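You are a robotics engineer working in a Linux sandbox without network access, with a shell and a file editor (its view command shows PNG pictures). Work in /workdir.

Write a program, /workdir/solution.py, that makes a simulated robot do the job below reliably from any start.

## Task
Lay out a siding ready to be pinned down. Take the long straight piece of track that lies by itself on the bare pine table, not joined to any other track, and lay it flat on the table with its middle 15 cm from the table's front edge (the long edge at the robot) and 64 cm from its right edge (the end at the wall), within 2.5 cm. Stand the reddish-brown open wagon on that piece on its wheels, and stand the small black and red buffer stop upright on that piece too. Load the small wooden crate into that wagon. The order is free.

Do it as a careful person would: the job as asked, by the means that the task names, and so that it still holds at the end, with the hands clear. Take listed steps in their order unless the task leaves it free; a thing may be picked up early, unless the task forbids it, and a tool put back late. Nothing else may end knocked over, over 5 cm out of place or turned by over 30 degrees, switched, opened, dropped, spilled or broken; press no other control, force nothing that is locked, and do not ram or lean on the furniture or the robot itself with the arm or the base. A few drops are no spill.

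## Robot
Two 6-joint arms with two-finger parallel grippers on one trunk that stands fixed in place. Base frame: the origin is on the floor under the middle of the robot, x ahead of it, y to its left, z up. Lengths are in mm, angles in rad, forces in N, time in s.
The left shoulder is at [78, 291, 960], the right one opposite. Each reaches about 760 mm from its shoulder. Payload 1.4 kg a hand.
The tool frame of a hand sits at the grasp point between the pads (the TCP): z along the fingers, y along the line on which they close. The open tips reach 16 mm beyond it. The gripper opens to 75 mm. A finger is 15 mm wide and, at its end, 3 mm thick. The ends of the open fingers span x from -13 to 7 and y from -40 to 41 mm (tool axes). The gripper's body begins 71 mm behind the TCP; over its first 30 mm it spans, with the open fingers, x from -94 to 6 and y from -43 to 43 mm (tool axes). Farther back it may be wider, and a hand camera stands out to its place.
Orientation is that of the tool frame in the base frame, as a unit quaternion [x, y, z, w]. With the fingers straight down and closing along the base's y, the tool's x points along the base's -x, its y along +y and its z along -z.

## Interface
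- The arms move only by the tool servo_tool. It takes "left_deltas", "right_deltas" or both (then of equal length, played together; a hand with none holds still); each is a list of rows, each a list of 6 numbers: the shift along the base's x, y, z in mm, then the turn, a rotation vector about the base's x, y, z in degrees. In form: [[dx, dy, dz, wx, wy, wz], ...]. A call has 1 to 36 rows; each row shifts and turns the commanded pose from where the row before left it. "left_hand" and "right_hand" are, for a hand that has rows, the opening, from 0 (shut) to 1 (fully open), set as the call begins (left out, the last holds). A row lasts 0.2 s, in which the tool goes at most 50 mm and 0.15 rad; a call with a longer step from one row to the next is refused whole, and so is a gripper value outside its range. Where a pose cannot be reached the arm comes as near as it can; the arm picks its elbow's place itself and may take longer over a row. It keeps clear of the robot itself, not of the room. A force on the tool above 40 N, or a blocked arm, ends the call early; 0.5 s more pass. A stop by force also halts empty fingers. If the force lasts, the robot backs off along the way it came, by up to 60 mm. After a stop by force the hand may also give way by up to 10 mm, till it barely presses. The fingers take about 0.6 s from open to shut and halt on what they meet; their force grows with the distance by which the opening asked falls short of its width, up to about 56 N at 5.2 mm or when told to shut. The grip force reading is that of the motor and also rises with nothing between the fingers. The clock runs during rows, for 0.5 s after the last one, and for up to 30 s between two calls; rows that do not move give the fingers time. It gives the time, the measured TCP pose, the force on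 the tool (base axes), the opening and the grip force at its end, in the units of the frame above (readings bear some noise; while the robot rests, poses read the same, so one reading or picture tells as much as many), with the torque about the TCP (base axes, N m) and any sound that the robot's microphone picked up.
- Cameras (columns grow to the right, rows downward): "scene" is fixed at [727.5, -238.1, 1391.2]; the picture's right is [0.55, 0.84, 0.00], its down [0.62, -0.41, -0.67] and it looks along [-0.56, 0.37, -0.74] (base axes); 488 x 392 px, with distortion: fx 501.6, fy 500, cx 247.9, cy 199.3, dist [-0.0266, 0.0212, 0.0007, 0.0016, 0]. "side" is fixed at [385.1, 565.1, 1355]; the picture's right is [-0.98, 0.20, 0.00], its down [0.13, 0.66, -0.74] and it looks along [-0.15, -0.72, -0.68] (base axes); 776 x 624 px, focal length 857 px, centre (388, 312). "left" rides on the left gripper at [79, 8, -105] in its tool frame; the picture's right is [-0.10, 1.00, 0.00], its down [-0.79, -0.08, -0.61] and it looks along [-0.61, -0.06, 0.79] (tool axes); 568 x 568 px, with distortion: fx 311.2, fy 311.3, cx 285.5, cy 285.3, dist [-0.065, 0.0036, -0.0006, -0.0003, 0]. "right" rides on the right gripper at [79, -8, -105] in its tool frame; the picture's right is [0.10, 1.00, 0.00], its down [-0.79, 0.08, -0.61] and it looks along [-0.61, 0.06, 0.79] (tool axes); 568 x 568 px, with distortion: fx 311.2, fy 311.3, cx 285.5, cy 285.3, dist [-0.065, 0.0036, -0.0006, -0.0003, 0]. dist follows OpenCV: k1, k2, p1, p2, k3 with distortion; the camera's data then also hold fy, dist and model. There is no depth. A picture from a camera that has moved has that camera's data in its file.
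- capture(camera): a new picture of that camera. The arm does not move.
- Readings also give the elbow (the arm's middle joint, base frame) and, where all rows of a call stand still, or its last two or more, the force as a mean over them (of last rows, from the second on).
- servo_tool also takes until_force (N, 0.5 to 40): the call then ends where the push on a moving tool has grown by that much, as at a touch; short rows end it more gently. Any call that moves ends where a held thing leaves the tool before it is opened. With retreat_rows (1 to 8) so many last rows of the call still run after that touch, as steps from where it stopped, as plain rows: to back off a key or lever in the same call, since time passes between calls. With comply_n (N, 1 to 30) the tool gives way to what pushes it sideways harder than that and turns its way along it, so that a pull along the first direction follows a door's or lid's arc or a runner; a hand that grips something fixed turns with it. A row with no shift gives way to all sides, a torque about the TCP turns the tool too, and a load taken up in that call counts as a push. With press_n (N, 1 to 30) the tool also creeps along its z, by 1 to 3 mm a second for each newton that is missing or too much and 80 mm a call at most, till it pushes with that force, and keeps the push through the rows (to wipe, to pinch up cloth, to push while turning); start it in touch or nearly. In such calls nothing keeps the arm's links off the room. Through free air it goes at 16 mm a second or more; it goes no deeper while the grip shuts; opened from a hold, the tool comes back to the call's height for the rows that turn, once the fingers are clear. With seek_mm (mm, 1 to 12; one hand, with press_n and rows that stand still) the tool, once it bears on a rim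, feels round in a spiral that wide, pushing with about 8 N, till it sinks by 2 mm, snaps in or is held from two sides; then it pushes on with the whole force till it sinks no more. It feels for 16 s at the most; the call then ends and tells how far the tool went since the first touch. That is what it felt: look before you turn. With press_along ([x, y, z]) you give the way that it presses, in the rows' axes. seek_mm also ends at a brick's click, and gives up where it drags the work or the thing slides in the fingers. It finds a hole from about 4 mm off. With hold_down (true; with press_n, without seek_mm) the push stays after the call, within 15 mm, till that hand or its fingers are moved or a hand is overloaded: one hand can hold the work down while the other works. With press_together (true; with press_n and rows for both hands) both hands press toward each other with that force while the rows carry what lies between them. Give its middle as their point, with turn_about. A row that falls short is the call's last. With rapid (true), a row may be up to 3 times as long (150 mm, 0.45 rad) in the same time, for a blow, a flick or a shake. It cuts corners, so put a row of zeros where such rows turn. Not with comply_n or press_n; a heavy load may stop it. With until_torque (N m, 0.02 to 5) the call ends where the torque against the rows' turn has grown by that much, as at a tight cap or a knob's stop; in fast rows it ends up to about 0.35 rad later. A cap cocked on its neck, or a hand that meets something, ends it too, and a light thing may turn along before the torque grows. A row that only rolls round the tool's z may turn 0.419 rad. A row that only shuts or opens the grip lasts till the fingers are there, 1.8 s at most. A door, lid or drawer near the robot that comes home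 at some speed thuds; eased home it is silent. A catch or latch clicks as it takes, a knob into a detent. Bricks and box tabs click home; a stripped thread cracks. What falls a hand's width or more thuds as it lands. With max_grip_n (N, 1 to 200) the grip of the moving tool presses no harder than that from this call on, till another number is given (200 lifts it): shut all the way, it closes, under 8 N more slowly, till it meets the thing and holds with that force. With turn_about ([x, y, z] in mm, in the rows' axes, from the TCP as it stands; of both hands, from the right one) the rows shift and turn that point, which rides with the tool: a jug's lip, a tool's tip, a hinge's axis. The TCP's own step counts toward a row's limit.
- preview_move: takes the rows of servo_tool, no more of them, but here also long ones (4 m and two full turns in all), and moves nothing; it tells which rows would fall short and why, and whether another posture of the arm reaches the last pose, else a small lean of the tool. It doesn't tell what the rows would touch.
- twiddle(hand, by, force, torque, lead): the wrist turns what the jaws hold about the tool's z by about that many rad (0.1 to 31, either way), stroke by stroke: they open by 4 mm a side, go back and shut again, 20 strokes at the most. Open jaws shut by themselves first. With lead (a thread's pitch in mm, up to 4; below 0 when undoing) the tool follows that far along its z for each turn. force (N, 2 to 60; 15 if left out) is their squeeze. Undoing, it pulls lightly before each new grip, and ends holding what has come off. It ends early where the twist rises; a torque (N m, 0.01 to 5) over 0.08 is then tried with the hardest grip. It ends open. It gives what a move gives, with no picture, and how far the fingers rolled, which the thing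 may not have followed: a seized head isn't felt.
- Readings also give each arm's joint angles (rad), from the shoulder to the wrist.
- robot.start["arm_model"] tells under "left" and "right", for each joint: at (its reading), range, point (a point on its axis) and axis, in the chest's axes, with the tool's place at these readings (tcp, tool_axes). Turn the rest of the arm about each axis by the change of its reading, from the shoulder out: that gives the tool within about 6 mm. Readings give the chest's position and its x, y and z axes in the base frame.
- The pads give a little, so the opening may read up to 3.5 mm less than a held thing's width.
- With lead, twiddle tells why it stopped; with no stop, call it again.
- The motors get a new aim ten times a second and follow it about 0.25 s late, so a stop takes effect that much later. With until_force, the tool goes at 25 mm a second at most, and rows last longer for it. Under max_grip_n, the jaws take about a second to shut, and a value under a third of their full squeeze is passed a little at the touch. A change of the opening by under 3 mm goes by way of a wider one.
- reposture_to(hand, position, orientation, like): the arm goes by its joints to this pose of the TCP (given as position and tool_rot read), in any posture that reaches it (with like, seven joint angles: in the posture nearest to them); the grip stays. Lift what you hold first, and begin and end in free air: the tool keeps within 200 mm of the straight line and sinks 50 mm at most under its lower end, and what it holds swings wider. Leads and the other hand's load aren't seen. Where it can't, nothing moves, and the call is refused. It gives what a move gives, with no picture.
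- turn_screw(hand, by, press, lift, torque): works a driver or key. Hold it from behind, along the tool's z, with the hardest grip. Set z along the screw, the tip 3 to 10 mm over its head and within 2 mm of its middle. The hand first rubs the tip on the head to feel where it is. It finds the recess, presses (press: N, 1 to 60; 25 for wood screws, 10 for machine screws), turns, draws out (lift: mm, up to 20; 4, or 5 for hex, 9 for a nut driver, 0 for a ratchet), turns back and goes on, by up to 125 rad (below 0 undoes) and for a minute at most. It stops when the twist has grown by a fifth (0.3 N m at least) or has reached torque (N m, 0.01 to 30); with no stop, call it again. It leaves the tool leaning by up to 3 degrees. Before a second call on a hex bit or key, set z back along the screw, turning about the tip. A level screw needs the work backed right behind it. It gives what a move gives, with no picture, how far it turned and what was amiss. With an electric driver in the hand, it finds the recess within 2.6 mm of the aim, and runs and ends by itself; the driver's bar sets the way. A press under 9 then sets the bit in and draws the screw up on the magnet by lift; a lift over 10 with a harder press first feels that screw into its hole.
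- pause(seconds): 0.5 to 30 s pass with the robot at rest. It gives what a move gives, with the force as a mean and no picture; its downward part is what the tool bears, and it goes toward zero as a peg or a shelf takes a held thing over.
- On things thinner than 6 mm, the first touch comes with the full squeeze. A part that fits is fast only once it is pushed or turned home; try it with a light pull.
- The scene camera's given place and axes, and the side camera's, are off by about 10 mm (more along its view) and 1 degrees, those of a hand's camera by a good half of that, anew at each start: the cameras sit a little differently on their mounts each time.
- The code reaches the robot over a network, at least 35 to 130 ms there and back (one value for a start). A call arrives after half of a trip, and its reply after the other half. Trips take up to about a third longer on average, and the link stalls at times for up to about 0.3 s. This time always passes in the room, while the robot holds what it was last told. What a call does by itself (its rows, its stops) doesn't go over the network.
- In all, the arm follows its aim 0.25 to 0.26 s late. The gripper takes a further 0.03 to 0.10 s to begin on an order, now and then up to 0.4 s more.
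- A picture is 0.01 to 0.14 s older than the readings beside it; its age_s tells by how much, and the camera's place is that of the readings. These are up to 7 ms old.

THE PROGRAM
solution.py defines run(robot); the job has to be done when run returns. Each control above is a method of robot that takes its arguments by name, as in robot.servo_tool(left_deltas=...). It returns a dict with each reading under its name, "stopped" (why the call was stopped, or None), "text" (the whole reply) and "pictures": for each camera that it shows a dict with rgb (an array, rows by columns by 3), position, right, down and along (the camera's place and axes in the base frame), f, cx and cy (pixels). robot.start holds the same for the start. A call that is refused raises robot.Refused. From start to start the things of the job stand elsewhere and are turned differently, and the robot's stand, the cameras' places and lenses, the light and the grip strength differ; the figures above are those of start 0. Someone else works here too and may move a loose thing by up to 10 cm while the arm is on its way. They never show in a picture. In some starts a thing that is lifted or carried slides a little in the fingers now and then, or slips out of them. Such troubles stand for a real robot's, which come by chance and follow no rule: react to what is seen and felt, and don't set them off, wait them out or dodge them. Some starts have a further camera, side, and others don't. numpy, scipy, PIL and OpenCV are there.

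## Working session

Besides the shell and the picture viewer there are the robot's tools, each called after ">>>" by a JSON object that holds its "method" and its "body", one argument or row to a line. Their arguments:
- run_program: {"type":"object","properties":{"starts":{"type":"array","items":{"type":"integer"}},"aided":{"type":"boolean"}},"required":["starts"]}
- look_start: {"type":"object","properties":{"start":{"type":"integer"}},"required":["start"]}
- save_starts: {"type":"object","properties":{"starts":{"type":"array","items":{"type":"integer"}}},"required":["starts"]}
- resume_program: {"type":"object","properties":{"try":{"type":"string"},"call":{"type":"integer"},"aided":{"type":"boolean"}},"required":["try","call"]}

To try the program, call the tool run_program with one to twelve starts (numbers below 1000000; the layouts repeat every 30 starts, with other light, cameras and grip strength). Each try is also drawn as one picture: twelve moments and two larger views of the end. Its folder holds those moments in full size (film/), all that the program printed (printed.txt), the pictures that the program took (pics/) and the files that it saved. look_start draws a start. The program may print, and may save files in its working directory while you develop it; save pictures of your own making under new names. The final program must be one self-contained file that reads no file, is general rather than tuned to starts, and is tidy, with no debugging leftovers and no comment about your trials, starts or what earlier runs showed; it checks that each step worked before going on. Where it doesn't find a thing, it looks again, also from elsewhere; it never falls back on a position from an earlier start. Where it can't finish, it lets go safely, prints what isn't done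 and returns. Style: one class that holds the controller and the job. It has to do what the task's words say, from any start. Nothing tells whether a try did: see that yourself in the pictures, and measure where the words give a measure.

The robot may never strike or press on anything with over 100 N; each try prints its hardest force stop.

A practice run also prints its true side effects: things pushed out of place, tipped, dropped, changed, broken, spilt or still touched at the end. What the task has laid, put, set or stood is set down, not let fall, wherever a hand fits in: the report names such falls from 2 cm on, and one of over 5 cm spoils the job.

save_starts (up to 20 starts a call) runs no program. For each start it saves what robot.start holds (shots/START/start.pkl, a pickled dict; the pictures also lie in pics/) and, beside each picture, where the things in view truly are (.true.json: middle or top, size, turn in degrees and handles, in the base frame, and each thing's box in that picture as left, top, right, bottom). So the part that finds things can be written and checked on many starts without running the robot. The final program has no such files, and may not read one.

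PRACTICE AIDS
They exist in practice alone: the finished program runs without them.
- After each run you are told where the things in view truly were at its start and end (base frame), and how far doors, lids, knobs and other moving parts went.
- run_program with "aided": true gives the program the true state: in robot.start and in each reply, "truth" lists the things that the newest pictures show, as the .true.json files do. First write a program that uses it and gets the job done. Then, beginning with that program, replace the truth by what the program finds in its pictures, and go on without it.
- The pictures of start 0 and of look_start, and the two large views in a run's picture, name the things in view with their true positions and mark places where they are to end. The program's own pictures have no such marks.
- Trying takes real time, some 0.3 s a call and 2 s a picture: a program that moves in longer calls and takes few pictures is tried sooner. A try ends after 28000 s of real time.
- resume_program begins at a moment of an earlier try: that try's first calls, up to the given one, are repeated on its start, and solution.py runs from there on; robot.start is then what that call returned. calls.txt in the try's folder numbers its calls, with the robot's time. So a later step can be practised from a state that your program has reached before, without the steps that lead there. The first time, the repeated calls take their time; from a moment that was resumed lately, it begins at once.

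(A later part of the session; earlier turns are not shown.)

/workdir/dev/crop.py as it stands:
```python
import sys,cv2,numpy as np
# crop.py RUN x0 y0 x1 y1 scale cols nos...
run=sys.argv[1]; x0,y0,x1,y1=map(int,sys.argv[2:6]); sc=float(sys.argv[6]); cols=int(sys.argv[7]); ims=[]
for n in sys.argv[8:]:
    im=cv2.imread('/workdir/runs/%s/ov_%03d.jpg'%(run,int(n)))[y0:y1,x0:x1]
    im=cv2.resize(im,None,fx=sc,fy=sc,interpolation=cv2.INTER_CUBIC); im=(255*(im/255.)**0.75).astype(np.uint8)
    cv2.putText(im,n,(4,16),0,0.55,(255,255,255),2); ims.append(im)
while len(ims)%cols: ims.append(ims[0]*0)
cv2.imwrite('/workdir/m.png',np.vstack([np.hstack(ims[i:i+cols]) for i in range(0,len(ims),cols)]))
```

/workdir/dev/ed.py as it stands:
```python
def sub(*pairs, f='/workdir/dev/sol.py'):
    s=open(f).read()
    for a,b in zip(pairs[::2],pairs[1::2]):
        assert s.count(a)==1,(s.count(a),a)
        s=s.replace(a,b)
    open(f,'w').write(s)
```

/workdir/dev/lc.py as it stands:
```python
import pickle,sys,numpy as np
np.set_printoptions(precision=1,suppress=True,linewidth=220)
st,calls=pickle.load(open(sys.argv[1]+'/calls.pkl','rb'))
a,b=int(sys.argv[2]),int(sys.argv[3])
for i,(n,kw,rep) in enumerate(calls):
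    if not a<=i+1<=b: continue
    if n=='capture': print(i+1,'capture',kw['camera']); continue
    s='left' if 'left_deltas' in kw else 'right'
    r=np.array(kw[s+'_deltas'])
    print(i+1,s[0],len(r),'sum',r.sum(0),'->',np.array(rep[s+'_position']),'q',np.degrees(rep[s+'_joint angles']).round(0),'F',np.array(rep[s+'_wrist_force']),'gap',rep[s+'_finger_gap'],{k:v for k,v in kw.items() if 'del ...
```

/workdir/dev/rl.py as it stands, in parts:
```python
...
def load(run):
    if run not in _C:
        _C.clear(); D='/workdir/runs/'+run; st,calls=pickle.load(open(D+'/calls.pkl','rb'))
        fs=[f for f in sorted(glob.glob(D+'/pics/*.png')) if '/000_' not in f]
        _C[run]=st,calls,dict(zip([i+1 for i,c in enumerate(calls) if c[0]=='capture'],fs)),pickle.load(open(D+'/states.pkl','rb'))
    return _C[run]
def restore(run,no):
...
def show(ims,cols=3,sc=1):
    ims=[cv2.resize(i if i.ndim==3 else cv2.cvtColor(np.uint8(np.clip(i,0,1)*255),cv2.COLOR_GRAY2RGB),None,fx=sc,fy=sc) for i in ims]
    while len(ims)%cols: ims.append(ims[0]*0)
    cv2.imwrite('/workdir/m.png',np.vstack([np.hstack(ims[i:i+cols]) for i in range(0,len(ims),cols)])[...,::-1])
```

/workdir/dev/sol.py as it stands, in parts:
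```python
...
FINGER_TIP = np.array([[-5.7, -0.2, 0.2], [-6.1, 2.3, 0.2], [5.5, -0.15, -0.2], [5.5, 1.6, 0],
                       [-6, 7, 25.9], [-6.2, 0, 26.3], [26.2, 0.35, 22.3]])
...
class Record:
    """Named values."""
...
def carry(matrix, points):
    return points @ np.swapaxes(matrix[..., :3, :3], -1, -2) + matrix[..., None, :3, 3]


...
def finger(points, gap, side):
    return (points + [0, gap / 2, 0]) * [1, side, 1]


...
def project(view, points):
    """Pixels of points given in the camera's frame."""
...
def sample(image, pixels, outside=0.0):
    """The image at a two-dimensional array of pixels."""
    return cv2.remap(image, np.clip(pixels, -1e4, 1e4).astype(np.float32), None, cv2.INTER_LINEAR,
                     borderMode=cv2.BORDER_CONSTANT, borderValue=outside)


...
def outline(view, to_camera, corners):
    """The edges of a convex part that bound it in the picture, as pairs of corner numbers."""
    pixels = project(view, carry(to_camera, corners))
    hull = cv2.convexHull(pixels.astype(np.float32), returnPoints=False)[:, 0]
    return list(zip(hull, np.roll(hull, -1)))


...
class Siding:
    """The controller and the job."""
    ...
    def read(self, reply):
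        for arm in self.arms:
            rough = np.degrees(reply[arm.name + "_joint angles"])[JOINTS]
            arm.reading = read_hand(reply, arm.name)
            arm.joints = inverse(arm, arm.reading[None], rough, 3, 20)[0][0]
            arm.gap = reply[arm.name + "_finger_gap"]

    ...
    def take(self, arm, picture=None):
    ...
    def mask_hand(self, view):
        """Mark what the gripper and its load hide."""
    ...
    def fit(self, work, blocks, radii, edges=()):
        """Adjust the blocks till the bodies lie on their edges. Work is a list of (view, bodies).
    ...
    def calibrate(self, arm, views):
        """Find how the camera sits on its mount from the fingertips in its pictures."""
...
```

>>> {"method": "run_program", "body": {
  "starts": [20,50,80,38,54,58],
  "aided": true
}}

```text
start 20: the program ran to its end; ended at 363 s after 194 calls; force stops 0; side effects: none; picture: runs/022_start20/film.png
truly, at the start (base frame, mm): long straight track middle [339.0, -42.0, 752.0], turned -45.0 degrees; open wagon middle [390.0, 86.0, 766.0], turned 69.0 degrees; buffer stop middle [217.0, 131.0, 759.0], turned 104.0 degrees; model crate middle [472.0, -58.0, 758.0], turned -26.0 degrees; brown wagon bed top [390.0, 86.0, 767.0], turned 69.0 degrees; curved track middle [451.0, 270.0, 762.0], turned -22.0 degrees; pin hammer middle [677.0, 402.0, 768.0], turned -21.0 degrees; long straight track middle [185.0, 468.0, 762.0], turned -45.0 degrees; track tester middle [718.0, -39.0, 758.0], turned -31.0 degrees; speed knob middle [747.0, -218.0, 804.0], turned to 0.0 degrees (shut 0.0, open 270.0); power track middle [778.0, 259.0, 764.0], turned 22.0 degrees; train controller middle [764.0, -226.0, 773.0], turned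 -45.0 degrees
truly, at the end (base frame, mm): long straight track middle [419.0, -9.0, 752.0], turned -45.0 degrees; open wagon middle [386.0, 24.0, 771.0], turned 135.0 degrees; buffer stop middle [327.0, 87.0, 763.0], turned 135.0 degrees; model crate middle [387.0, 27.0, 782.0], turned -46.0 degrees; brown wagon bed top [386.0, 24.0, 772.0], turned 135.0 degrees; long straight track middle [185.0, 468.0, 762.0], turned -45.0 degrees; standing track pin middle [413.0, 270.0, 764.0], turned -45.0 degrees; curved track middle [451.0, 270.0, 762.0], turned -22.0 degrees
truly, parts that move: speed knob turns from 0 (shut) to 270 (open) degrees: 0 at the start, 0 to 0 on the way, 0 at the end; direction switch turns from -22 (shut) to 22 (open) degrees: -22 at the start, -22 to -22 on the way, -22 at the end; rear wheels turns from 0 (shut) to 360 (open) degrees: -10.5 at the start, -10.5 to 3.9 on the way, 3.9 at the end; front wheels turns from 0 (shut) to 360 (open) degrees: 14.6 at the start, 14.6 to 14.6 on the way, 14.6 at the end; pliers handle turns from 11 (shut) to 0 (open) degrees: 11 at the start, 11 to 11 on the way, 11 at the end; rear wheels turns from 0 (shut) to 360 (open) degrees: -10.5 at the start, -10.5 to -10.5 on the way, -10.5 at the end; front wheels turns from 0 (shut) to 360 (open) degrees: 14.6 at the start, 14.6 to 14.6 on the way, 14.6 at the end; front wheels turns from 0 (shut) to 360 (open) degrees: -0 at the start, -0 to -0 on the way, -0 at the end
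Trouble: the crate is not where it was
The siding is laid out.
calls 194 pics 61 clock 362.6 cpu 52

start 50: the program ran to its end; ended at 325 s after 193 calls; force stops 0; side effects: none; picture: runs/022_start50/film.png
truly, at the start (base frame, mm): long straight track middle [339.0, -42.0, 752.0], turned -45.0 degrees; open wagon middle [390.0, 86.0, 766.0], turned 69.0 degrees; buffer stop middle [217.0, 131.0, 759.0], turned 104.0 degrees; model crate middle [472.0, -58.0, 758.0], turned -26.0 degrees; brown wagon bed top [390.0, 86.0, 767.0], turned 69.0 degrees; curved track middle [450.0, 270.0, 762.0], turned -22.0 degrees; long straight track middle [185.0, 468.0, 762.0], turned -45.0 degrees; pin hammer middle [677.0, 402.0, 768.0], turned -21.0 degrees
truly, at the end (base frame, mm): long straight track middle [420.0, -7.0, 752.0], turned -45.0 degrees; open wagon middle [387.0, 26.0, 771.0], turned 135.0 degrees; buffer stop middle [324.0, 91.0, 763.0], turned 135.0 degrees; model crate middle [387.0, 25.0, 782.0], turned -46.0 degrees; brown wagon bed top [387.0, 26.0, 772.0], turned 135.0 degrees; long straight track middle [185.0, 468.0, 762.0], turned -45.0 degrees; model locomotive middle [111.0, 542.0, 791.0], turned -45.0 degrees; thin-nosed pliers middle [238.0, 659.0, 765.0], turned 17.0 degrees; pliers handle middle [237.0, 677.0, 765.0], turned to 11.0 degrees (shut 11.0, open 0.0); curved track middle [450.0, 270.0, 762.0], turned -22.0 degrees; curved track middle [-14.0, 736.0, 762.0], turned -67.0 degrees
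truly, parts that move: pliers handle turns from 11 (shut) to 0 (open) degrees: 11 at the start, 11 to 11 on the way, 11 at the end; speed knob turns from 0 (shut) to 270 (open) degrees: 0 at the start, 0 to 0 on the way, 0 at the end; direction switch turns from -22 (shut) to 22 (open) degrees: -22 at the start, -22 to -22 on the way, -22 at the end; rear wheels turns from 0 (shut) to 360 (open) degrees: 14.9 at the start, 14.9 to 18.6 on the way, 18.6 at the end; front wheels turns from 0 (shut) to 360 (open) degrees: 16.1 at the start, 16.1 to 16.1 on the way, 16.1 at the end
The siding is laid out.
calls 193 pics 62 clock 324.9 cpu 54

start 80: the program ran to its end; ended at 338 s after 203 calls; force stops 0; side effects: none; picture: runs/022_start80/film.png
truly, at the start (base frame, mm): long straight track middle [339.0, -42.0, 752.0], turned -45.0 degrees; open wagon middle [390.0, 86.0, 766.0], turned 69.0 degrees; buffer stop middle [217.0, 131.0, 759.0], turned 104.0 degrees; model crate middle [472.0, -58.0, 758.0], turned -26.0 degrees; brown wagon bed top [390.0, 86.0, 767.0], turned 69.0 degrees; curved track middle [451.0, 270.0, 762.0], turned -22.0 degrees; long straight track middle [185.0, 468.0, 762.0], turned -45.0 degrees; pin hammer middle [677.0, 402.0, 768.0], turned -21.0 degrees
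truly, at the end (base frame, mm): long straight track middle [420.0, -8.0, 752.0], turned -45.0 degrees; open wagon middle [386.0, 25.0, 771.0], turned 135.0 degrees; buffer stop middle [322.0, 92.0, 763.0], turned 134.0 degrees; model crate middle [386.0, 24.0, 782.0], turned -45.0 degrees; brown wagon bed top [386.0, 25.0, 772.0], turned 135.0 degrees; long straight track middle [185.0, 468.0, 762.0], turned -45.0 degrees; model locomotive middle [111.0, 542.0, 791.0], turned -45.0 degrees; thin-nosed pliers middle [238.0, 659.0, 765.0], turned 17.0 degrees; curved track middle [451.0, 270.0, 762.0], turned -22.0 degrees; pin hammer middle [677.0, 402.0, 768.0], turned -21.0 degrees; curved track middle [-14.0, 736.0, 762.0], turned -67.0 degrees
truly, parts that move: speed knob turns from 0 (shut) to 270 (open) degrees: 0 at the start, 0 to 0 on the way, 0 at the end; direction switch turns from -22 (shut) to 22 (open) degrees: -22 at the start, -22 to -22 on the way, -22 at the end; rear wheels turns from 0 (shut) to 360 (open) degrees: 11.1 at the start, 11.1 to 13.8 on the way, 13.8 at the end; front wheels turns from 0 (shut) to 360 (open) degrees: 18.4 at the start, 18.4 to 18.4 on the way, 18.4 at the end
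Trouble: the buffer stop has moved
The siding is laid out.
calls 203 pics 64 clock 337.8 cpu 57

start 38: the program ran to its end; ended at 345 s after 207 calls; force stops 0; side effects: none; picture: runs/022_start38/film.png
truly, at the start (base frame, mm): long straight track middle [375.0, -78.0, 752.0], turned -45.0 degrees; open wagon middle [507.0, -12.0, 766.0], turned -136.0 degrees; buffer stop middle [390.0, 57.0, 759.0], turned 39.0 degrees; model crate middle [455.0, -66.0, 758.0], turned 161.0 degrees; brown wagon bed top [507.0, -12.0, 767.0], turned -136.0 degrees; curved track middle [486.0, 235.0, 762.0], turned -22.0 degrees; long straight track middle [221.0, 433.0, 762.0], turned -45.0 degrees
truly, at the end (base frame, mm): long straight track middle [454.0, -44.0, 752.0], turned -45.0 degrees; open wagon middle [423.0, -13.0, 771.0], turned -45.0 degrees; buffer stop middle [359.0, 52.0, 762.0], turned -45.0 degrees; model crate middle [422.0, -13.0, 782.0], turned 135.0 degrees; brown wagon bed top [423.0, -13.0, 772.0], turned -45.0 degrees; long straight track middle [221.0, 433.0, 762.0], turned -45.0 degrees; model locomotive middle [146.0, 507.0, 791.0], turned -45.0 degrees; curved track middle [486.0, 235.0, 762.0], turned -22.0 degrees
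truly, parts that move: speed knob turns from 0 (shut) to 270 (open) degrees: 0 at the start, 0 to 0 on the way, 0 at the end; direction switch turns from -22 (shut) to 22 (open) degrees: -22 at the start, -22 to -22 on the way, -22 at the end; front wheels turns from 0 (shut) to 360 (open) degrees: 0 at the start, 0 to 0 on the way, 0 at the end; rear wheels turns from 0 (shut) to 360 (open) degrees: 0 at the start, -10.4 to 0 on the way, -10.4 at the end
The siding is laid out.
calls 207 pics 66 clock 345.2 cpu 60

start 54: the program ran to its end; ended at 334 s after 195 calls; force stops 0; side effects: none; picture: runs/022_start54/film.png
truly, at the start (base frame, mm): long straight track middle [375.0, -78.0, 752.0], turned -45.0 degrees; open wagon middle [458.0, -73.0, 766.0], turned -142.0 degrees; buffer stop middle [405.0, 14.0, 759.0], turned 2.0 degrees; model crate middle [446.0, -20.0, 758.0], turned 150.0 degrees; brown wagon bed top [458.0, -73.0, 767.0], turned -142.0 degrees; curved track middle [486.0, 235.0, 762.0], turned -22.0 degrees; long straight track middle [220.0, 433.0, 762.0], turned -45.0 degrees
truly, at the end (base frame, mm): long straight track middle [457.0, -44.0, 752.0], turned -45.0 degrees; open wagon middle [423.0, -9.0, 771.0], turned -45.0 degrees; buffer stop middle [360.0, 53.0, 762.0], turned -45.0 degrees; model crate middle [425.0, -11.0, 782.0], turned 132.0 degrees; brown wagon bed top [423.0, -9.0, 772.0], turned -45.0 degrees; long straight track middle [220.0, 433.0, 762.0], turned -45.0 degrees; model locomotive middle [146.0, 507.0, 791.0], turned -45.0 degrees; thin-nosed pliers middle [273.0, 624.0, 765.0], turned 17.0 degrees; pliers handle middle [272.0, 642.0, 765.0], turned to 11.0 degrees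 (shut 11.0, open 0.0); curved track middle [486.0, 235.0, 762.0], turned -22.0 degrees; curved track middle [21.0, 701.0, 762.0], turned -67.0 degrees; pin packet middle [489.0, 687.0, 765.0]; pin hammer middle [712.0, 367.0, 768.0], turned -21.0 degrees
truly, parts that move: speed knob turns from 0 (shut) to 270 (open) degrees: 0 at the start, 0 to 0 on the way, 0 at the end; direction switch turns from -22 (shut) to 22 (open) degrees: -22 at the start, -22 to -22 on the way, -22 at the end; front wheels turns from 0 (shut) to 360 (open) degrees: 0 at the start, -14.6 to 0 on the way, -14.6 at the end; rear wheels turns from 0 (shut) to 360 (open) degrees: 0 at the start, -7.6 to 0 on the way, -7.6 at the end; pliers handle turns from 11 (shut) to 0 (open) degrees: 11 at the start, 11 to 11 on the way, 11 at the end
The siding is laid out.
calls 195 pics 63 clock 333.9 cpu 59

start 58: the program ran to its end; ended at 378 s after 214 calls; force stops 0; side effects: none; picture: runs/022_start58/film.png
truly, at the start (base frame, mm): long straight track middle [375.0, -78.0, 752.0], turned -45.0 degrees; open wagon middle [374.0, 30.0, 766.0], turned -7.0 degrees; buffer stop middle [433.0, 95.0, 759.0], turned -50.0 degrees; model crate middle [468.0, -37.0, 758.0], turned -116.0 degrees; brown wagon bed top [374.0, 30.0, 767.0], turned -7.0 degrees; curved track middle [486.0, 235.0, 762.0], turned -22.0 degrees; long straight track middle [221.0, 433.0, 762.0], turned -45.0 degrees; track tester middle [753.0, -74.0, 758.0], turned -31.0 degrees; speed knob middle [783.0, -253.0, 804.0], turned to 0.0 degrees (shut 0.0, open 270.0)
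truly, at the end (base frame, mm): long straight track middle [372.0, -80.0, 752.0], turned -44.0 degrees; open wagon middle [359.0, 151.0, 766.0], turned -45.0 degrees; buffer stop middle [433.0, 95.0, 759.0], turned -50.0 degrees; model crate middle [487.0, 25.0, 758.0], turned -135.0 degrees; brown wagon bed top [359.0, 151.0, 767.0], turned -45.0 degrees; long straight track middle [221.0, 433.0, 762.0], turned -45.0 degrees; model locomotive middle [146.0, 507.0, 791.0], turned -45.0 degrees; curved track middle [486.0, 235.0, 762.0], turned -22.0 degrees; pin hammer middle [712.0, 366.0, 768.0], turned -21.0 degrees
truly, parts that move: speed knob turns from 0 (shut) to 270 (open) degrees: 0 at the start, 0 to 0 on the way, 0 at the end; direction switch turns from -22 (shut) to 22 (open) degrees: -22 at the start, -22 to -22 on the way, -22 at the end; front wheels turns from 0 (shut) to 360 (open) degrees: -1.2 at the start, -1.2 to -1.2 on the way, -1.2 at the end; pliers handle turns from 11 (shut) to 0 (open) degrees: 11 at the start, 11 to 11 on the way, 11 at the end
Trouble: the fingers did not close on the track
Trouble: the fingers did not close on the track
Trouble: the fingers did not close on the track
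Trouble: the fingers did not close on the track
Trouble: the fingers did not close on the track
Trouble: the fingers did not close on the track
Trouble: the fingers did not close on the track
Trouble: the fingers did not close on the track
Trouble: the fingers did not close on the track
Not done: the track is not in its place, the wagon is not in its place, the buffer stop is not in its place, the crate is not in its place
calls 214 pics 61 clock 378.1 cpu 57
```

```bash
cd /workdir/dev && awk '/TRANSFER track/{f=1} f' ../runs/022_start58/log.txt | cut -c1-190 | head -32; grep chart ../runs/022_start58/log.txt | cut -c1-200; n=$(grep -m1 "grasp track" ../runs/022_start58/log.txt | awk '{print $1}'); python3 lc.py ../runs/022_start58 $n $((n+32)) | cut -c1-220
```

```text
 71   141s TRANSFER track 
 74   154s   look r tip 321.5 72.0 51.1  tr(322.2 68.8 0.1) bu(254.2 234.6 -4.1) cr(344.0 223.0 10.9) f101p97b15t253b49c11 T trk(320 210) 
 74   154s grasp track right cost 0.3 hold 0.0 0.0 0.0 0.0 0.0 180.0 gap 50.0 to None 356.0 150.0 0.0 0.0 0.0 0.0
 76   158s     settle x1 0.4 0.2 -0.8 -0.1 -0.1 0.3
 77   158s   look r tip 321.6 67.9 12.9  tr(322.2 68.5 0.0) bu(254.1 235.6 -2.8) f112p111t259b24 T trk(320 210) 
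 78   160s     settle x1 -0.2 0.4 -0.4 0.0 0.3 -0.2
 79   160s   look r tip 322.4 67.8 3.4  tr(322.2 68.3 0.1) f119p94t238 T trk(320 210) 
 83   167s TROUBLE the fingers did not close on the track
 85   171s look_over ['track', 'wagon', 'buffer stop', 'crate']
 88   182s   look r tip 221.8 125.8 159.5  tr(322.2 69.1 -0.0) wa(147.7 220.7 0.2) bu(239.6 233.9 -5.6) cr(329.3 223.3 -0.9) f103p135b103b25t205w83b46c14 T trk(320 210) 
 88   182s TRANSFER track 
 90   185s   look r tip 324.7 70.7 59.5  tr(322.2 69.1 -0.0) cr(329.0 222.8 -1.0) f108p101b48b23t247c31 T trk(320 210) 
 90   185s grasp track right cost 1.2 hold 0.0 0.0 0.0 0.0 0.0 0.0 gap 50.0 to None 356.0 150.0 0.0 0.0 0.0 -0.0
 93   191s     settle x2 0.1 0.5 0.5 0.0 -0.0 0.2
 94   191s   look r tip 322.6 68.0 11.3  tr(322.2 69.0 -0.0) cr(329.2 223.4 -11.0) f104p113b21b12t275c17 T trk(320 210) 
 95   193s     settle x1 0.4 0.7 0.8 0.0 -0.0 0.1
 96   193s   look r tip 322.2 68.0 2.5  tr(322.2 69.1 -0.0) cr(329.9 221.9 -23.0) f108p103b17b13t276c14 T trk(320 210) 
100   199s TROUBLE the fingers did not close on the track
102   203s look_over ['track', 'wagon', 'buffer stop', 'crate']
104   206s   look r tip 222.9 133.4 162.2  tr(322.2 69.1 -0.0) wa(146.7 220.7 0.3) bu(239.1 234.0 -5.3) cr(329.3 222.9 -10.4) f101p137b98b24t207w80b43c14 T trk(320 210) 
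104   206s TRANSFER track 
106   210s   look r tip 325.5 67.8 57.8  tr(322.2 69.1 -0.0) cr(328.9 222.6 0.2) f104p102b47b23t248c29 T trk(320 210) 
106   210s grasp track right cost 1.2 hold 0.0 0.0 0.0 0.0 0.0 0.0 gap 50.0 to None 356.0 150.0 0.0 0.0 0.0 -0.0
108   214s     settle x1 -0.9 -0.2 -0.5 -0.5 0.5 -0.2
109   214s   look r tip 323.8 68.7 12.8  tr(322.2 69.0 -0.0) cr(328.6 223.6 -4.8) f107p116b27b13t276c19 T trk(320 210) 
110   215s     settle x1 0.5 0.9 0.2 0.3 -0.4 -0.1
111   215s   look r tip 321.9 67.5 2.3  tr(322.2 69.0 -0.0) cr(329.7 221.9 -16.7) f107p103b17b13t276c12 T trk(320 210) 
115   222s TROUBLE the fingers did not close on the track
117   226s look_over ['track', 'wagon', 'buffer stop', 'crate']
119   229s   look r tip 220.6 132.4 161.1  tr(322.3 69.1 0.0) wa(148.0 220.8 0.4) bu(239.6 234.0 -4.5) cr(328.6 223.0 -4.7) f99p137b99b23t205w84b43c14 T trk(320 210) 
119   229s TRANSFER track 
121   233s   look r tip 324.8 67.9 57.7  tr(322.3 69.1 -0.0) cr(328.6 222.6 0.0) f104p102b45b22t249c26 T trk(320 210) 
 10    23s chart True table -44.8 140.5 seam/board/end/right 163.9 274.9 506.6 992.8 ['tr', 'wa', 'bu', 'cr'] off -3.3 1.2 2.0 -0.8 -0.1 1.0 | 3.0 -1.0 -5.4 2.9 -2.6 -0.9
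 23    52s chart True table -44.7 140.1 seam/board/end/right 164.0 275.0 508.0 996.0 ['tr', 'wa', 'bu', 'cr'] off -2.7 1.4 1.8 -0.7 0.0 1.1 | 3.4 -2.2 -6.9 2.8 -2.6 -0.9
74 capture right
75 r 2 sum [0. 0. 0. 0. 0. 0.] -> [372.7 -75.5 828.4] q [ 42.  34.   0.  95.  54.  90. -94.] F [-0.1 -0.5  1.9] gap 50.0 {'right_hand': 0.6666666666666666} 
76 r 6 sum [ -1.2  -3.5 -37.4  -0.3  -1.1   0.5] -> [371.  -78.1 791.5] q [ 43.  37.   0. 100.  46.  91. -94.] F [-0.1  0.1  1.6] gap 50.0  
77 capture right
78 r 3 sum [ 1.   0.1 -9.8 -0.3  0.1  0.3] -> [371.7 -78.4 782. ] q [ 43.  39.   0. 100.  45.  91. -94.] F [0.6 0.5 2.7] gap 50.0  
79 capture right
80 r 4 sum [-0.9  0.9 -6.9  0.5  0.5 -0.6] -> [371.8 -79.6 773.7] q [ 42.  40.   0. 100.  44.  91. -94.] F [-6.  -3.4  1.6] gap 50.0  
81 r 2 sum [0. 0. 0. 0. 0. 0.] -> [372.2 -78.3 772.8] q [ 42.  40.   0. 100.  43.  91. -94.] F [0.3 0.6 1.2] gap 0.0 {'right_hand': 0.0, 'max_grip_n': 30} 
82 r 2 sum [0. 0. 0. 0. 0. 0.] -> [372.2 -78.3 772.8] q [ 42.  40.   0. 100.  43.  91. -94.] F [-0.3 -0.6  0.2] gap 0.0  
83 r 2 sum [0. 0. 0. 0. 0. 0.] -> [372.  -78.6 772.8] q [ 42.  40.   0. 100.  43.  91. -94.] F [-2.4 -2.1  1.7] gap 50.3 {'right_hand': 0.6666666666666666} 
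84 r 10 sum [ 3.2  3.  79.3  0.7 -0.8 -0. ] -> [372.9 -77.8 843. ] q [ 42.  33.   0.  94.  57.  91. -94.] F [-0.1  0.6 -2.1] gap 50.3  
85 r 2 sum [0. 0. 0. 0. 0. 0.] -> [373.1 -77.6 843.5] q [ 42.  33.   0.  94.  57.  91. -94.] F [ 0.3 -0.3 -2.5] gap 75.1 {'right_hand': 1.0} 
86 r 36 sum [ -27.1   92.1   78.3   -0.6  -16.3 -151.5] -> [348.3  16.3 922. ] q [45. 44.  0. 56. 81. 95. 60.] F [5.8 5.4 0.8] gap 75.1  
87 r 14 sum [ -4.1  17.6  14.6   1.7  -3.2 -27.8] -> [343.7  33.3 936.4] q [46. 41.  0. 58. 82. 96. 89.] F [4.2 4.2 1.1] gap 75.1  
88 capture right
89 r 11 sum [  32.6 -111.1 -110.8    2.5    5.7   -0.4] -> [377.6 -76.  835.6] q [30. 36.  0. 90. 56. 91. 74.] F [-1.1  0.3  1.9] gap 75.1  
90 capture right
91 r 2 sum [0. 0. 0. 0. 0. 0.] -> [376.9 -75.8 834.6] q [30. 36.  0. 90. 56. 91. 74.] F [-0.4  0.   1.2] gap 50.3 {'right_hand': 0.6666666666666666} 
92 r 7 sum [ -2.7   0.8 -46.2  -0.3   1.2   0.5] -> [375.5 -74.7 790.5] q [30. 41.  0. 93. 49. 91. 73.] F [ 0.2 -0.3  1.5] gap 50.3  
93 r 2 sum [ 1.2 -0.2 -1.1 -0.2  0.1 -0.8] -> [374.7 -75.6 787.8] q [30. 42.  0. 93. 49. 91. 74.] F [-2.  -0.9  1. ] gap 50.3  
94 capture right
95 r 3 sum [-1.4  0.7 -9.4 -0.  -0.1  0.7] -> [374.3 -74.8 778.7] q [30. 43.  0. 94. 47. 91. 74.] F [ 0.3 -0.3  1.9] gap 50.3  
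96 capture right
97 r 3 sum [ 4.   2.8 -3.6  0.3 -0.5  0.4] -> [376.  -73.3 772.4] q [30. 44.  0. 93. 47. 91. 73.] F [-1.8 -1.6  0.1] gap 50.3  
98 r 2 sum [0. 0. 0. 0. 0. 0.] -> [378.  -72.5 772. ] q [30. 44.  0. 93. 46. 91. 73.] F [-0.9 -1.6  1.2] gap 0.7 {'right_hand': 0.0, 'max_grip_n': 30} 
99 r 2 sum [0. 0. 0. 0. 0. 0.] -> [378.  -72.5 772. ] q [30. 44.  0. 93. 46. 91. 73.] F [-1.  -1.5  0.2] gap 0.7  
100 r 2 sum [0. 0. 0. 0. 0. 0.] -> [377.9 -72.5 772. ] q [30. 44.  0. 93. 46. 91. 73.] F [-1.2 -1.6  0.4] gap 50.0 {'right_hand': 0.6666666666666666} 
101 r 10 sum [ 0.3  0.2 76.1  0.2 -0.4  0. ] -> [374.  -74.9 838. ] q [30. 37.  0. 88. 59. 91. 73.] F [-0.1  0.1 -2.6] gap 50.0  
102 r 2 sum [0. 0. 0. 0. 0. 0.] -> [374.3 -74.9 838.3] q [30. 37.  0. 88. 59. 91. 73.] F [ 1.   1.3 -1.3] gap 74.7 {'right_hand': 1.0} 
103 r 11 sum [-27.3 110.5  90.7  -1.6  -6.   -0.4] -> [349.5  37.8 938.3] q [46. 41.  0. 58. 81. 95. 89.] F [-2.1 -2.6 -1.3] gap 74.7  
104 capture right
105 r 12 sum [  25.1 -116.7 -108.8    0.9    5.7    0.5] -> [375.8 -78.2 833.8] q [30. 36.  0. 91. 56. 92. 73.] F [-0.6 -0.1  1.4] gap 74.7  
106 capture right
```

```bash
cd /workdir/dev && python3 - <<'EOF'
from rl import *
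for run in ('022_start58','022_start54','022_start38','022_start20','022_start50','022_start80','020_start23'):
    st,calls,fs,ST=load(run); S,arm=restore(run,min(ST)); print(run,S.left.mount_error,S.right.mount_error,S.left.offset[:3],S.right.offset[:3], st['pictures']['right']['f'])
EOF
ls ../runs/022_start58/ov_0[0-2]*; python3 crop.py 022_start58 100 130 470 500 1.35 3 7 10 79 96 13 15
```

```text
022_start58 [ 4.84 -0.23 -2.23 -0.25  0.    0.2 ] [ 2.96 -7.95  5.2  -0.18  0.05  0.21] [-2.67  1.41  1.82] [ 3.42 -2.19 -6.89] 311.2
022_start54 [-1.49 -1.92 -1.85  0.16  0.02 -0.29] [-6.07 -0.88  9.66  0.33 -0.06 -0.17] [-1.28  3.01  0.77] [ 0.3  -1.99  2.72] 311.2
022_start38 [-0.32 -3.12  3.36  0.03 -0.05 -0.28] [-5.63  0.96  5.42 -0.05 -0.06  0.12] [-1.05  2.6   0.44] [ 1.39 -2.94  1.48] 311.2
022_start20 [ 5.64 -0.84 -3.8  -0.19  0.09  0.13] [-7.51  2.36  5.42  0.06 -0.04  0.15] [2.03 3.72 0.45] [-2.32 -3.41  1.72] 311.2
022_start50 [ 1.31 -1.46  0.34 -0.1  -0.04 -0.03] [-3.8   1.5   4.21 -0.08 -0.03  0.12] [2.06 3.85 0.19] [-2.37 -3.51  1.87] 311.2
022_start80 [-0.99 -3.75  2.43 -0.1   0.1   0.08] [-11.86   0.84   5.96   0.08  -0.03  -0.1 ] [2.06 3.97 0.55] [-2.64 -3.37  1.96] 311.2
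020_start23 [-7.09 -2.91  7.74 -0.25 -0.03  0.21] [ 5.11 -8.77 -6.7   0.14  0.07 -0.2 ] [0.07 3.62 1.29] [-0.15 -3.53  0.6 ] 311.2
../runs/022_start58/ov_003.jpg
../runs/022_start58/ov_005.jpg
../runs/022_start58/ov_008.jpg
../runs/022_start58/ov_010.jpg
../runs/022_start58/ov_012.jpg
../runs/022_start58/ov_014.jpg
../runs/022_start58/ov_016.jpg
../runs/022_start58/ov_018.jpg
../runs/022_start58/ov_021.jpg
../runs/022_start58/ov_023.jpg
../runs/022_start58/ov_025.jpg
../runs/022_start58/ov_028.jpg[ WARN:0@0.008] global loadsave.cpp:275 findDecoder imread_('/workdir/runs/022_start58/ov_007.jpg'): can't open/read file: check file path/integrity
Traceback (most recent call last):
  File "/workdir/dev/crop.py", line 5, in <module>
    im=cv2.imread('/workdir/runs/%s/ov_%03d.jpg'%(run,int(n)))[y0:y1,x0:x1]
       ~~~~~~~~~~~~~~~~~~~~~~~~~~~~~~~~~~~~~~~~~~~~~~~~~~~~~~~^^^^^^^^^^^^^
TypeError: 'NoneType' object is not subscriptable
```

```bash
cd /workdir/dev; cat > e7.py <<'EOF'
from rl import *
run=sys.argv[1]; side=sys.argv[2]; nos=list(map(int,sys.argv[3:]))
st,calls,fs,ST=load(run); S,_=restore(run,min(ST)); arm=getattr(S,side); ims=[]
for no in nos:
    p=dict(calls[no-1][2]['pictures'][side],rgb=cv2.imread(fs[no])[...,::-1].copy()); S.read(calls[no-2][2])
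    v=S.take(arm,p); k=5
    for s in (-1,1):
        c=finger(FINGER_TIP,v.gap,s); P=project(v,carry(v.from_hand,c)); x0,y0=(P[0]-[45,25]).astype(int)
        im=cv2.resize(p['rgb'][y0:y0+90,x0:x0+90],None,fx=k,fy=k,interpolation=cv2.INTER_CUBIC); im=(255*(im/255.)**.6).astype(np.uint8)
        for i,j in outline(v,v.from_hand,c):
            a,b=[tuple(np.int32((P[q]-[x0,y0]+.5)*k)) for q in (i,j)]; cv2.line(im,a,b,(0,255,0),1,cv2.LINE_AA)
        cv2.putText(im,str(no),(4,16),0,0.55,(255,255,255),2); ims.append(im)
show(ims,4)
EOF
python3 e7.py 022_start58 right 8 10 79 96
```

```text
(no output)
```

View /workdir/m.png

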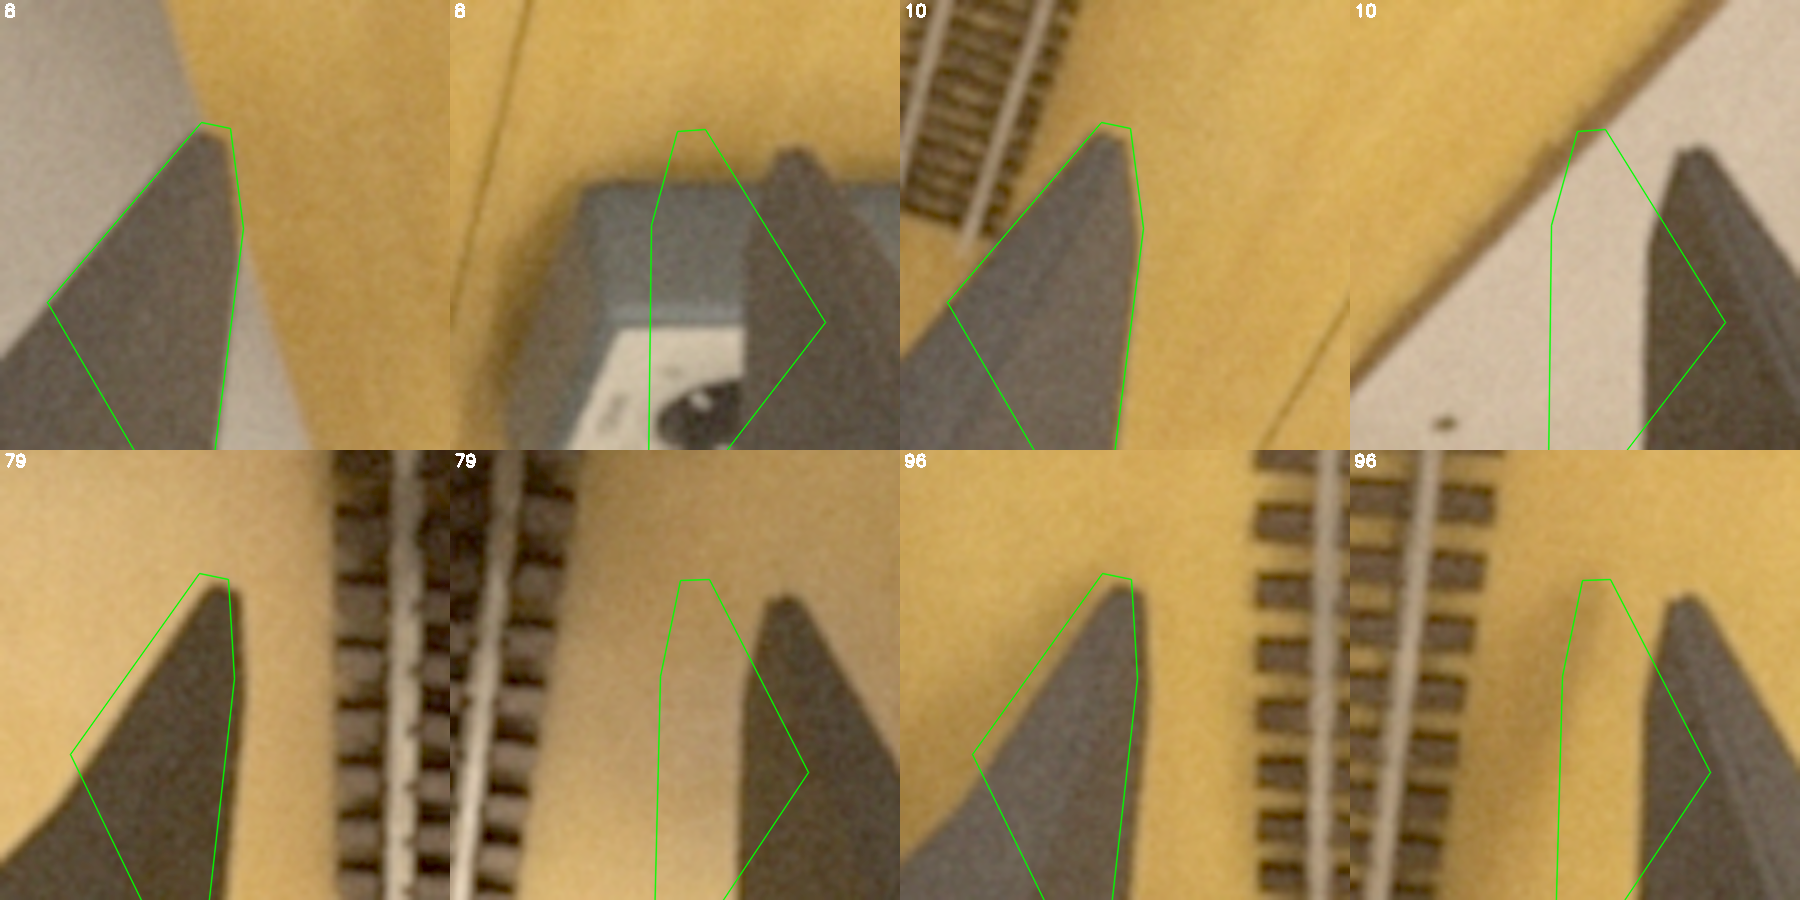

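```bash
cd /workdir/dev && cat > e8.py <<'EOF'
from rl import *
import os
for run in sorted(os.listdir('../runs')):
    if run<'014' or not os.path.exists(f'../runs/{run}/states.pkl'): continue
    ST=pickle.load(open(f'../runs/{run}/states.pkl','rb'))
    if not ST: continue
    d,_=pickle.loads(ST[min(ST)])
    print(run,*[ (np.linalg.inv(a.mount)[:3,:3]@a.mount_error[:3]).round(1) for a in d['arms']], *[a.mount_error[:3].round(1) for a in d['arms']])
EOF
python3 e8.py
```

```text
014_start1 [5.2 2.7 2.3] [6.8 1.7 2.5] [ 4.   4.8 -0.2] [ 2.2  7.  -1. ]
014_start2 [-2.7  1.  -1.5] [ 2.4 -0.2  1.6] [-0.4 -2.7  1.8] [ 0.6  2.5 -1.4]
014_start4 [-1.3 -3.4  4.2] [ 5.4  2.  -0.6] [-0.3 -1.2 -5.4] [0.7 5.4 1.7]
014_start5 [-1.  -0.3 -5.5] [10.2  2.5 -3.9] [-3.7 -0.7  4.2] [-1.4 10.1  4.6]
014_start8 [ 2.4 -0.9 -1.5] [ 0.1  2.9 -3.3] [-1.4  2.5  0.7] [0.3 0.1 4.4]
016_start0 [ 2.3 -1.4  6.5] [ 1.3 -0.6 -2. ] [ 3.1  2.  -6. ] [-1.8  1.2  1.2]
016_start10 [ 7.2  0.9 -0.8] [-1.8 -3.  -1.9] [0.9 7.2 1.2] [-3.3 -2.1 -0.3]
016_start11 [2.8 1.3 5.9] [-0.3  3.2  0.4] [ 4.9  2.3 -3.8] [ 2.8 -0.   1.7]
016_start12 [-3.1  3.3  0.9] [ 0.1 -0.   3.8] [ 2.8 -3.3  1.3] [ 2.3  0.4 -3. ]
016_start3 [-4.5  2.4 -1.8] [-3.4  4.2  5.4] [ 0.4 -4.6  2.9] [ 6.9 -2.7 -1.7]
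016_start6 [ 0.4 -3.8 -8.4] [ 2.4 -0.3 -4.1] [-8.1  1.2  4.3] [-2.9  2.2  3.1]
016_start7 [-1.4  2.9  3.7] [-3.5 -7.5  1.4] [ 4.4 -1.8 -1.1] [-4.7 -4.  -5.7]
016_start9 [ 3.5 -1.4  5.1] [-4.   1.5  3.2] [ 2.3  3.3 -4.9] [ 3.5 -3.7 -1.6]
017_start0 [ 2.3 -1.4  6.5] [ 1.3 -0.6 -2. ] [ 3.1  2.  -6. ] [-1.8  1.2  1.2]
017_start13 [-1.4 -1.  -5.6] [-4.6  3.4  6.7] [-4.3 -1.   3.8] [ 7.3 -3.9 -3.2]
017_start14 [-5.3  6.5 -9. ] [ 2.4 -2.6  7. ] [-0.9 -5.2 11.1] [ 1.9  2.6 -7.2]
017_start15 [-3.8  7.7  3.7] [ 5.4  2.2 -2. ] [ 8.  -4.6  1.8] [-0.   5.4  2.9]
017_start16 [ 0.4 -7.4 -0.9] [ 0.2 -1.8 -4.1] [-6.4  1.  -3.9] [-3.9 -0.2  2.1]
017_start17 [ 2.7 -7.7  1.5] [ 0.7 -0.8 -4.9] [-4.9  3.2 -5.9] [-3.7  0.3  3.4]
017_start18 [ 0.2 -0.5 10.1] [-5.3  4.1 -6.7] [ 5.8 -0.4 -8.3] [-0.4 -5.4  7.8]
017_start19 [  3.   -0.5 -12.8] [-2.9  0.9 -1.4] [-7.9  3.8  9.8] [ 0.1 -2.9  1.6]
017_start20 [-0.3  2.2  6.5] [ 3.1 -2.5 -8.7] [ 5.6 -0.8 -3.8] [-7.5  2.4  5.3]
017_start21 [-2.4  2.6 -2.1] [ 0.5  2.8 -2.1] [ 0.6 -2.4  3.3] [0.9 0.6 3.3]
018_start15 [-3.8  7.7  3.7] [ 5.4  2.2 -2. ] [ 8.  -4.6  1.8] [-0.   5.4  2.9]
018_start20 [-0.3  2.2  6.5] [ 3.1 -2.4 -8.7] [ 5.6 -0.8 -3.8] [-7.5  2.4  5.4]
018_start22 [-2.7  1.4 -1.2] [-3.1 -1.1  2.9] [ 0.1 -2.8  1.8] [ 1.2 -3.  -3. ]
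018_start23 [ -3.6  -0.6 -10.3] [-9.2 -0.8  7.9] [-7.1 -2.9  7.7] [ 5.1 -8.8 -6.7]
018_start24 [  2.6   0.  -10.7] [-2.6  2.6  2.3] [-6.3  3.2  8.5] [ 3.7 -2.2 -0.2]
018_start25 [-3.5  3.  -0.5] [-8.   2.5  6. ] [ 1.7 -3.7  2.2] [ 6.4 -7.4 -3.2]
018_start26 [-0.8  1.5 -5.3] [ 4.6  6.5 -2.1] [-2.1 -0.6  5.1] [3.4 5.  5.7]
018_start27 [1.5 0.5 2.1] [ 0.1 -0.5 -4.8] [ 1.8  1.3 -1.3] [-3.3 -0.2  3.5]
018_start28 [-3.9  0.  -1.3] [-1.2 -0.9 -4. ] [-1.1 -3.8  1. ] [-3.  -1.5  2.6]
018_start29 [-0.9  1.1  2.3] [-1.3 -9.5 -1.5] [ 2.2 -1.1 -1.1] [-8.2 -2.2 -4.6]
020_start20 [-0.3  2.2  6.5] [ 3.1 -2.4 -8.7] [ 5.6 -0.8 -3.8] [-7.5  2.4  5.4]
020_start23 [ -3.6  -0.6 -10.3] [-9.2 -0.8  7.9] [-7.1 -2.9  7.7] [ 5.1 -8.8 -6.7]
020_start50 [-1.3  1.3  0.6] [ 1.9 -0.3 -5.6] [ 1.3 -1.5  0.3] [-3.8  1.5  4.2]
020_start80 [-3.8  1.  -2.3] [  2.   -5.6 -11.9] [-1.  -3.7  2.4] [-11.9   0.8   6. ]
022_start20 [-0.3  2.2  6.5] [ 3.1 -2.4 -8.7] [ 5.6 -0.8 -3.8] [-7.5  2.4  5.4]
022_start38 [-3.1  2.  -2.7] [ 1.5 -1.  -7.7] [-0.3 -3.1  3.4] [-5.6  1.   5.4]
022_start50 [-1.3  1.4  0.6] [ 1.9 -0.3 -5.6] [ 1.3 -1.5  0.3] [-3.8  1.5  4.2]
022_start54 [-2.1 -2.2  0.7] [ -0.3   1.1 -11.4] [-1.5 -1.9 -1.8] [-6.1 -0.9  9.7]
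022_start58 [0.2 2.5 4.7] [-8.2  4.9 -2.8] [ 4.8 -0.2 -2.2] [ 3.  -8.   5.2]
022_start80 [-3.8  1.  -2.3] [  2.   -5.6 -11.9] [-1.  -3.7  2.4] [-11.9   0.8   6. ]
```

```bash
cd /workdir/dev && cat > p.py <<'EOF'
from ed import sub
sub('''        shifts = np.mgrid[-13:14, -13:14, -13:14].reshape(3, -1).T
        pixels = project(view, carry(view.from_hand, points + shifts[:, None]))
        dark = sum(np.clip(each.edges["dark"], -0.6, 0) for each in views) / len(views)
        contrast = np.clip(sample(dark, pixels - normal) - sample(dark, pixels + normal), -0.1, 0.25)
        best = shifts[(contrast.mean(1) - 2e-5 * (shifts ** 2).sum(1)).argmax()]
        arm.mount_error[:] = np.r_[best, 0, 0, 0]
        self.fit([(each, tips) for each in views],
                 [(arm.mount_error, 0, np.array([4, 4, 4, 0.5, 0.5, 0.5]))], (3, 2, 2))
        for each in views:
            self.mask_hand(each)
''','''        dark = sum(np.clip(each.edges["dark"], -0.6, 0) for each in views) / len(views)
        shifts, scores = np.mgrid[-26:27, -17:18, -17:18].reshape(3, 53, -1).transpose(1, 2, 0)[..., ::-1], []
        for layer in shifts:
            pixels = project(view, carry(view.from_hand, points) + layer[:, None])
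            contrast = np.clip(sample(dark, pixels - normal) - sample(dark, pixels + normal), -0.1, 0.25)
            scores.append(contrast.mean(1) - 2e-5 * (layer ** 2).sum(1))
        arm.mount_error[:3] = arm.mount[:3, :3] @ shifts.reshape(-1, 3)[np.argmax(scores)]
        support = self.fit([(each, tips) for each in views],
                           [(arm.mount_error, 0, np.array([4, 4, 4, 0.5, 0.5, 0.5]))], (3, 2, 2))
        for each in views:
            self.mask_hand(each)
        return [sum(count for body, count in support if body is tip) for tip in tips]
''')
EOF
python3 p.py && cat > e9.py <<'EOF'
from rl import *
import os
seen=set()
for run in sorted(os.listdir('../runs'))[::-1]:
    if run<'014' or not os.path.exists(f'../runs/{run}/states.pkl') or run[4:] in seen: continue
    if sys.argv[1:] and run not in sys.argv[1:]: continue
    seen.add(run[4:])
    st,calls,fs,ST=load(run)
    if not ST: continue
    d,_=pickle.loads(ST[min(ST)]); S=Siding(Record(start=st)); views=[]; o=run
    for no in sorted(fs)[:4]:
        side=calls[no-1][1]['camera']; S.read(calls[no-2][2])
        views.append(S.take(getattr(S,side),dict(calls[no-1][2]['pictures'][side],rgb=cv2.imread(fs[no])[...,::-1].copy())))
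    for arm,a in zip(S.arms,d['arms']):
        t=time.time(); r=S.calibrate(arm,[v for v in views if v.arm is arm])
        o+=' | %s %s d%.1f %.1fs'%(r,(np.linalg.inv(a.mount)[:3,:3]@arm.mount_error[:3]).round(1),np.abs(arm.mount_error-a.mount_error).max(),time.time()-t)
    print(o)
EOF
python3 e9.py
```

```text
022_start80 | [90, 86] [-3.8  1.  -2.3] d0.0 0.2s | [84, 77] [  2.   -5.6 -11.9] d0.0 0.2s
022_start58 | [86, 84] [0.2 2.5 4.7] d0.0 0.2s | [105, 84] [ -3.4   7.1 -18.3] d13.6 0.2s
022_start54 | [87, 88] [-2.1 -2.2  0.7] d0.0 0.2s | [85, 76] [ -0.3   1.1 -11.4] d0.0 0.2s
022_start50 | [88, 84] [-1.3  1.4  0.6] d0.0 0.2s | [93, 74] [ 1.9 -0.3 -5.6] d0.0 0.2s
022_start38 | [90, 82] [-3.1  2.  -2.7] d0.0 0.2s | [83, 68] [ 1.5 -1.  -7.7] d0.0 0.2s
022_start20 | [86, 79] [-0.3  2.2  6.5] d0.0 0.2s | [87, 84] [ 3.1 -2.4 -8.7] d0.0 0.2s
020_start23 | [93, 90] [ -3.6  -0.6 -10.3] d0.0 0.2s | [86, 82] [-9.2 -0.8  7.9] d0.0 0.2s
018_start29 | [88, 88] [-0.9  1.1  2.3] d0.0 0.2s | [89, 76] [-1.3 -9.5 -1.5] d0.0 0.2s
018_start28 | [90, 88] [-3.9  0.  -1.3] d0.0 0.2s | [77, 69] [-1.2 -0.9 -4. ] d0.0 0.2s
018_start27 | [78, 86] [1.5 0.5 2.1] d0.0 0.2s | [90, 66] [ 0.1 -0.5 -4.8] d0.0 0.2s
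018_start26 | [92, 89] [-0.8  1.5 -5.3] d0.0 0.2s | [92, 72] [ 4.6  6.5 -2.1] d0.0 0.2s
018_start25 | [90, 87] [-3.5  3.  -0.5] d0.0 0.2s | [88, 75] [-8.   2.5  6.1] d0.0 0.2s
018_start24 | [96, 98] [  2.6   0.  -10.7] d0.0 0.2s | [77, 81] [-2.6  2.6  2.3] d0.0 0.2s
018_start22 | [90, 85] [-2.8  1.4 -1.2] d0.0 0.2s | [88, 86] [-3.1 -1.1  2.9] d0.0 0.2s
018_start15 | [88, 76] [-3.8  7.7  3.7] d0.0 0.2s | [85, 69] [ 5.4  2.2 -2. ] d0.0 0.2s
017_start21 | [90, 90] [-2.4  2.6 -2.1] d0.0 0.2s | [90, 67] [ 0.5  2.8 -2.1] d0.0 0.2s
017_start19 | [95, 100] [  3.   -0.5 -12.8] d0.0 0.2s | [74, 70] [-2.9  0.9 -1.4] d0.0 0.2s
017_start18 | [84, 84] [ 0.2 -0.5 10.1] d0.0 0.2s | [96, 73] [-5.3  4.1 -6.7] d0.0 0.2s
017_start17 | [86, 78] [ 2.7 -7.7  1.5] d0.0 0.2s | [86, 67] [ 0.7 -0.8 -4.9] d0.0 0.2s
017_start16 | [88, 88] [ 0.4 -7.4 -0.9] d0.0 0.2s | [92, 73] [ 0.2 -1.8 -4.1] d0.0 0.2s
017_start14 | [96, 94] [-5.3  6.5 -9. ] d0.0 0.2s | [82, 67] [ 2.4 -2.6  7. ] d0.0 0.2s
017_start13 | [92, 94] [-1.4 -1.  -5.6] d0.0 0.2s | [88, 70] [-4.6  3.4  6.7] d0.0 0.2s
017_start0 | [84, 80] [ 2.3 -1.4  6.5] d0.0 0.2s | [90, 88] [ 1.3 -0.6 -2. ] d0.0 0.2s
016_start9 | [86, 86] [ 3.5 -1.4  5.1] d0.0 0.2s | [88, 76] [-4.   1.5  3.2] d0.0 0.2s
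016_start7 | [86, 83] [-1.4  2.9  3.7] d0.0 0.2s | [82, 71] [-3.5 -7.5  1.4] d0.0 0.2s
016_start6 | [94, 93] [ 0.4 -3.8 -8.4] d0.0 0.2s | [90, 82] [ 2.4 -0.3 -4.1] d0.0 0.2s
016_start3 | [88, 90] [-4.5  2.4 -1.8] d0.0 0.2s | [83, 65] [-3.4  4.2  5.4] d0.0 0.2s
016_start12 | [90, 87] [-3.1  3.3  0.9] d0.0 0.2s | [82, 77] [ 0.1 -0.   3.8] d0.0 0.2s
016_start11 | [86, 85] [2.8 1.3 5.9] d0.0 0.2s | [90, 81] [-0.3  3.2  0.4] d0.0 0.2s
016_start10 | [84, 86] [ 7.2  0.9 -0.9] d0.0 0.2s | [86, 69] [-1.8 -3.  -1.9] d0.0 0.2s
014_start8 | [88, 80] [ 2.4 -0.9 -1.5] d0.0 0.2s | [86, 66] [ 0.1  2.9 -3.3] d0.0 0.2s
014_start5 | [89, 89] [-1.  -0.3 -5.5] d0.0 0.2s | [90, 81] [10.2  2.5 -3.9] d0.0 0.2s
014_start4 | [86, 86] [-1.3 -3.4  4.2] d0.0 0.2s | [90, 73] [ 5.4  2.  -0.6] d0.0 0.2s
014_start2 | [90, 83] [-2.7  1.  -1.5] d0.0 0.2s | [88, 68] [ 2.4 -0.2  1.6] d0.0 0.2s
014_start1 | [88, 88] [5.2 2.7 2.3] d0.0 0.2s | [78, 66] [6.8 1.7 2.5] d0.0 0.2s
```

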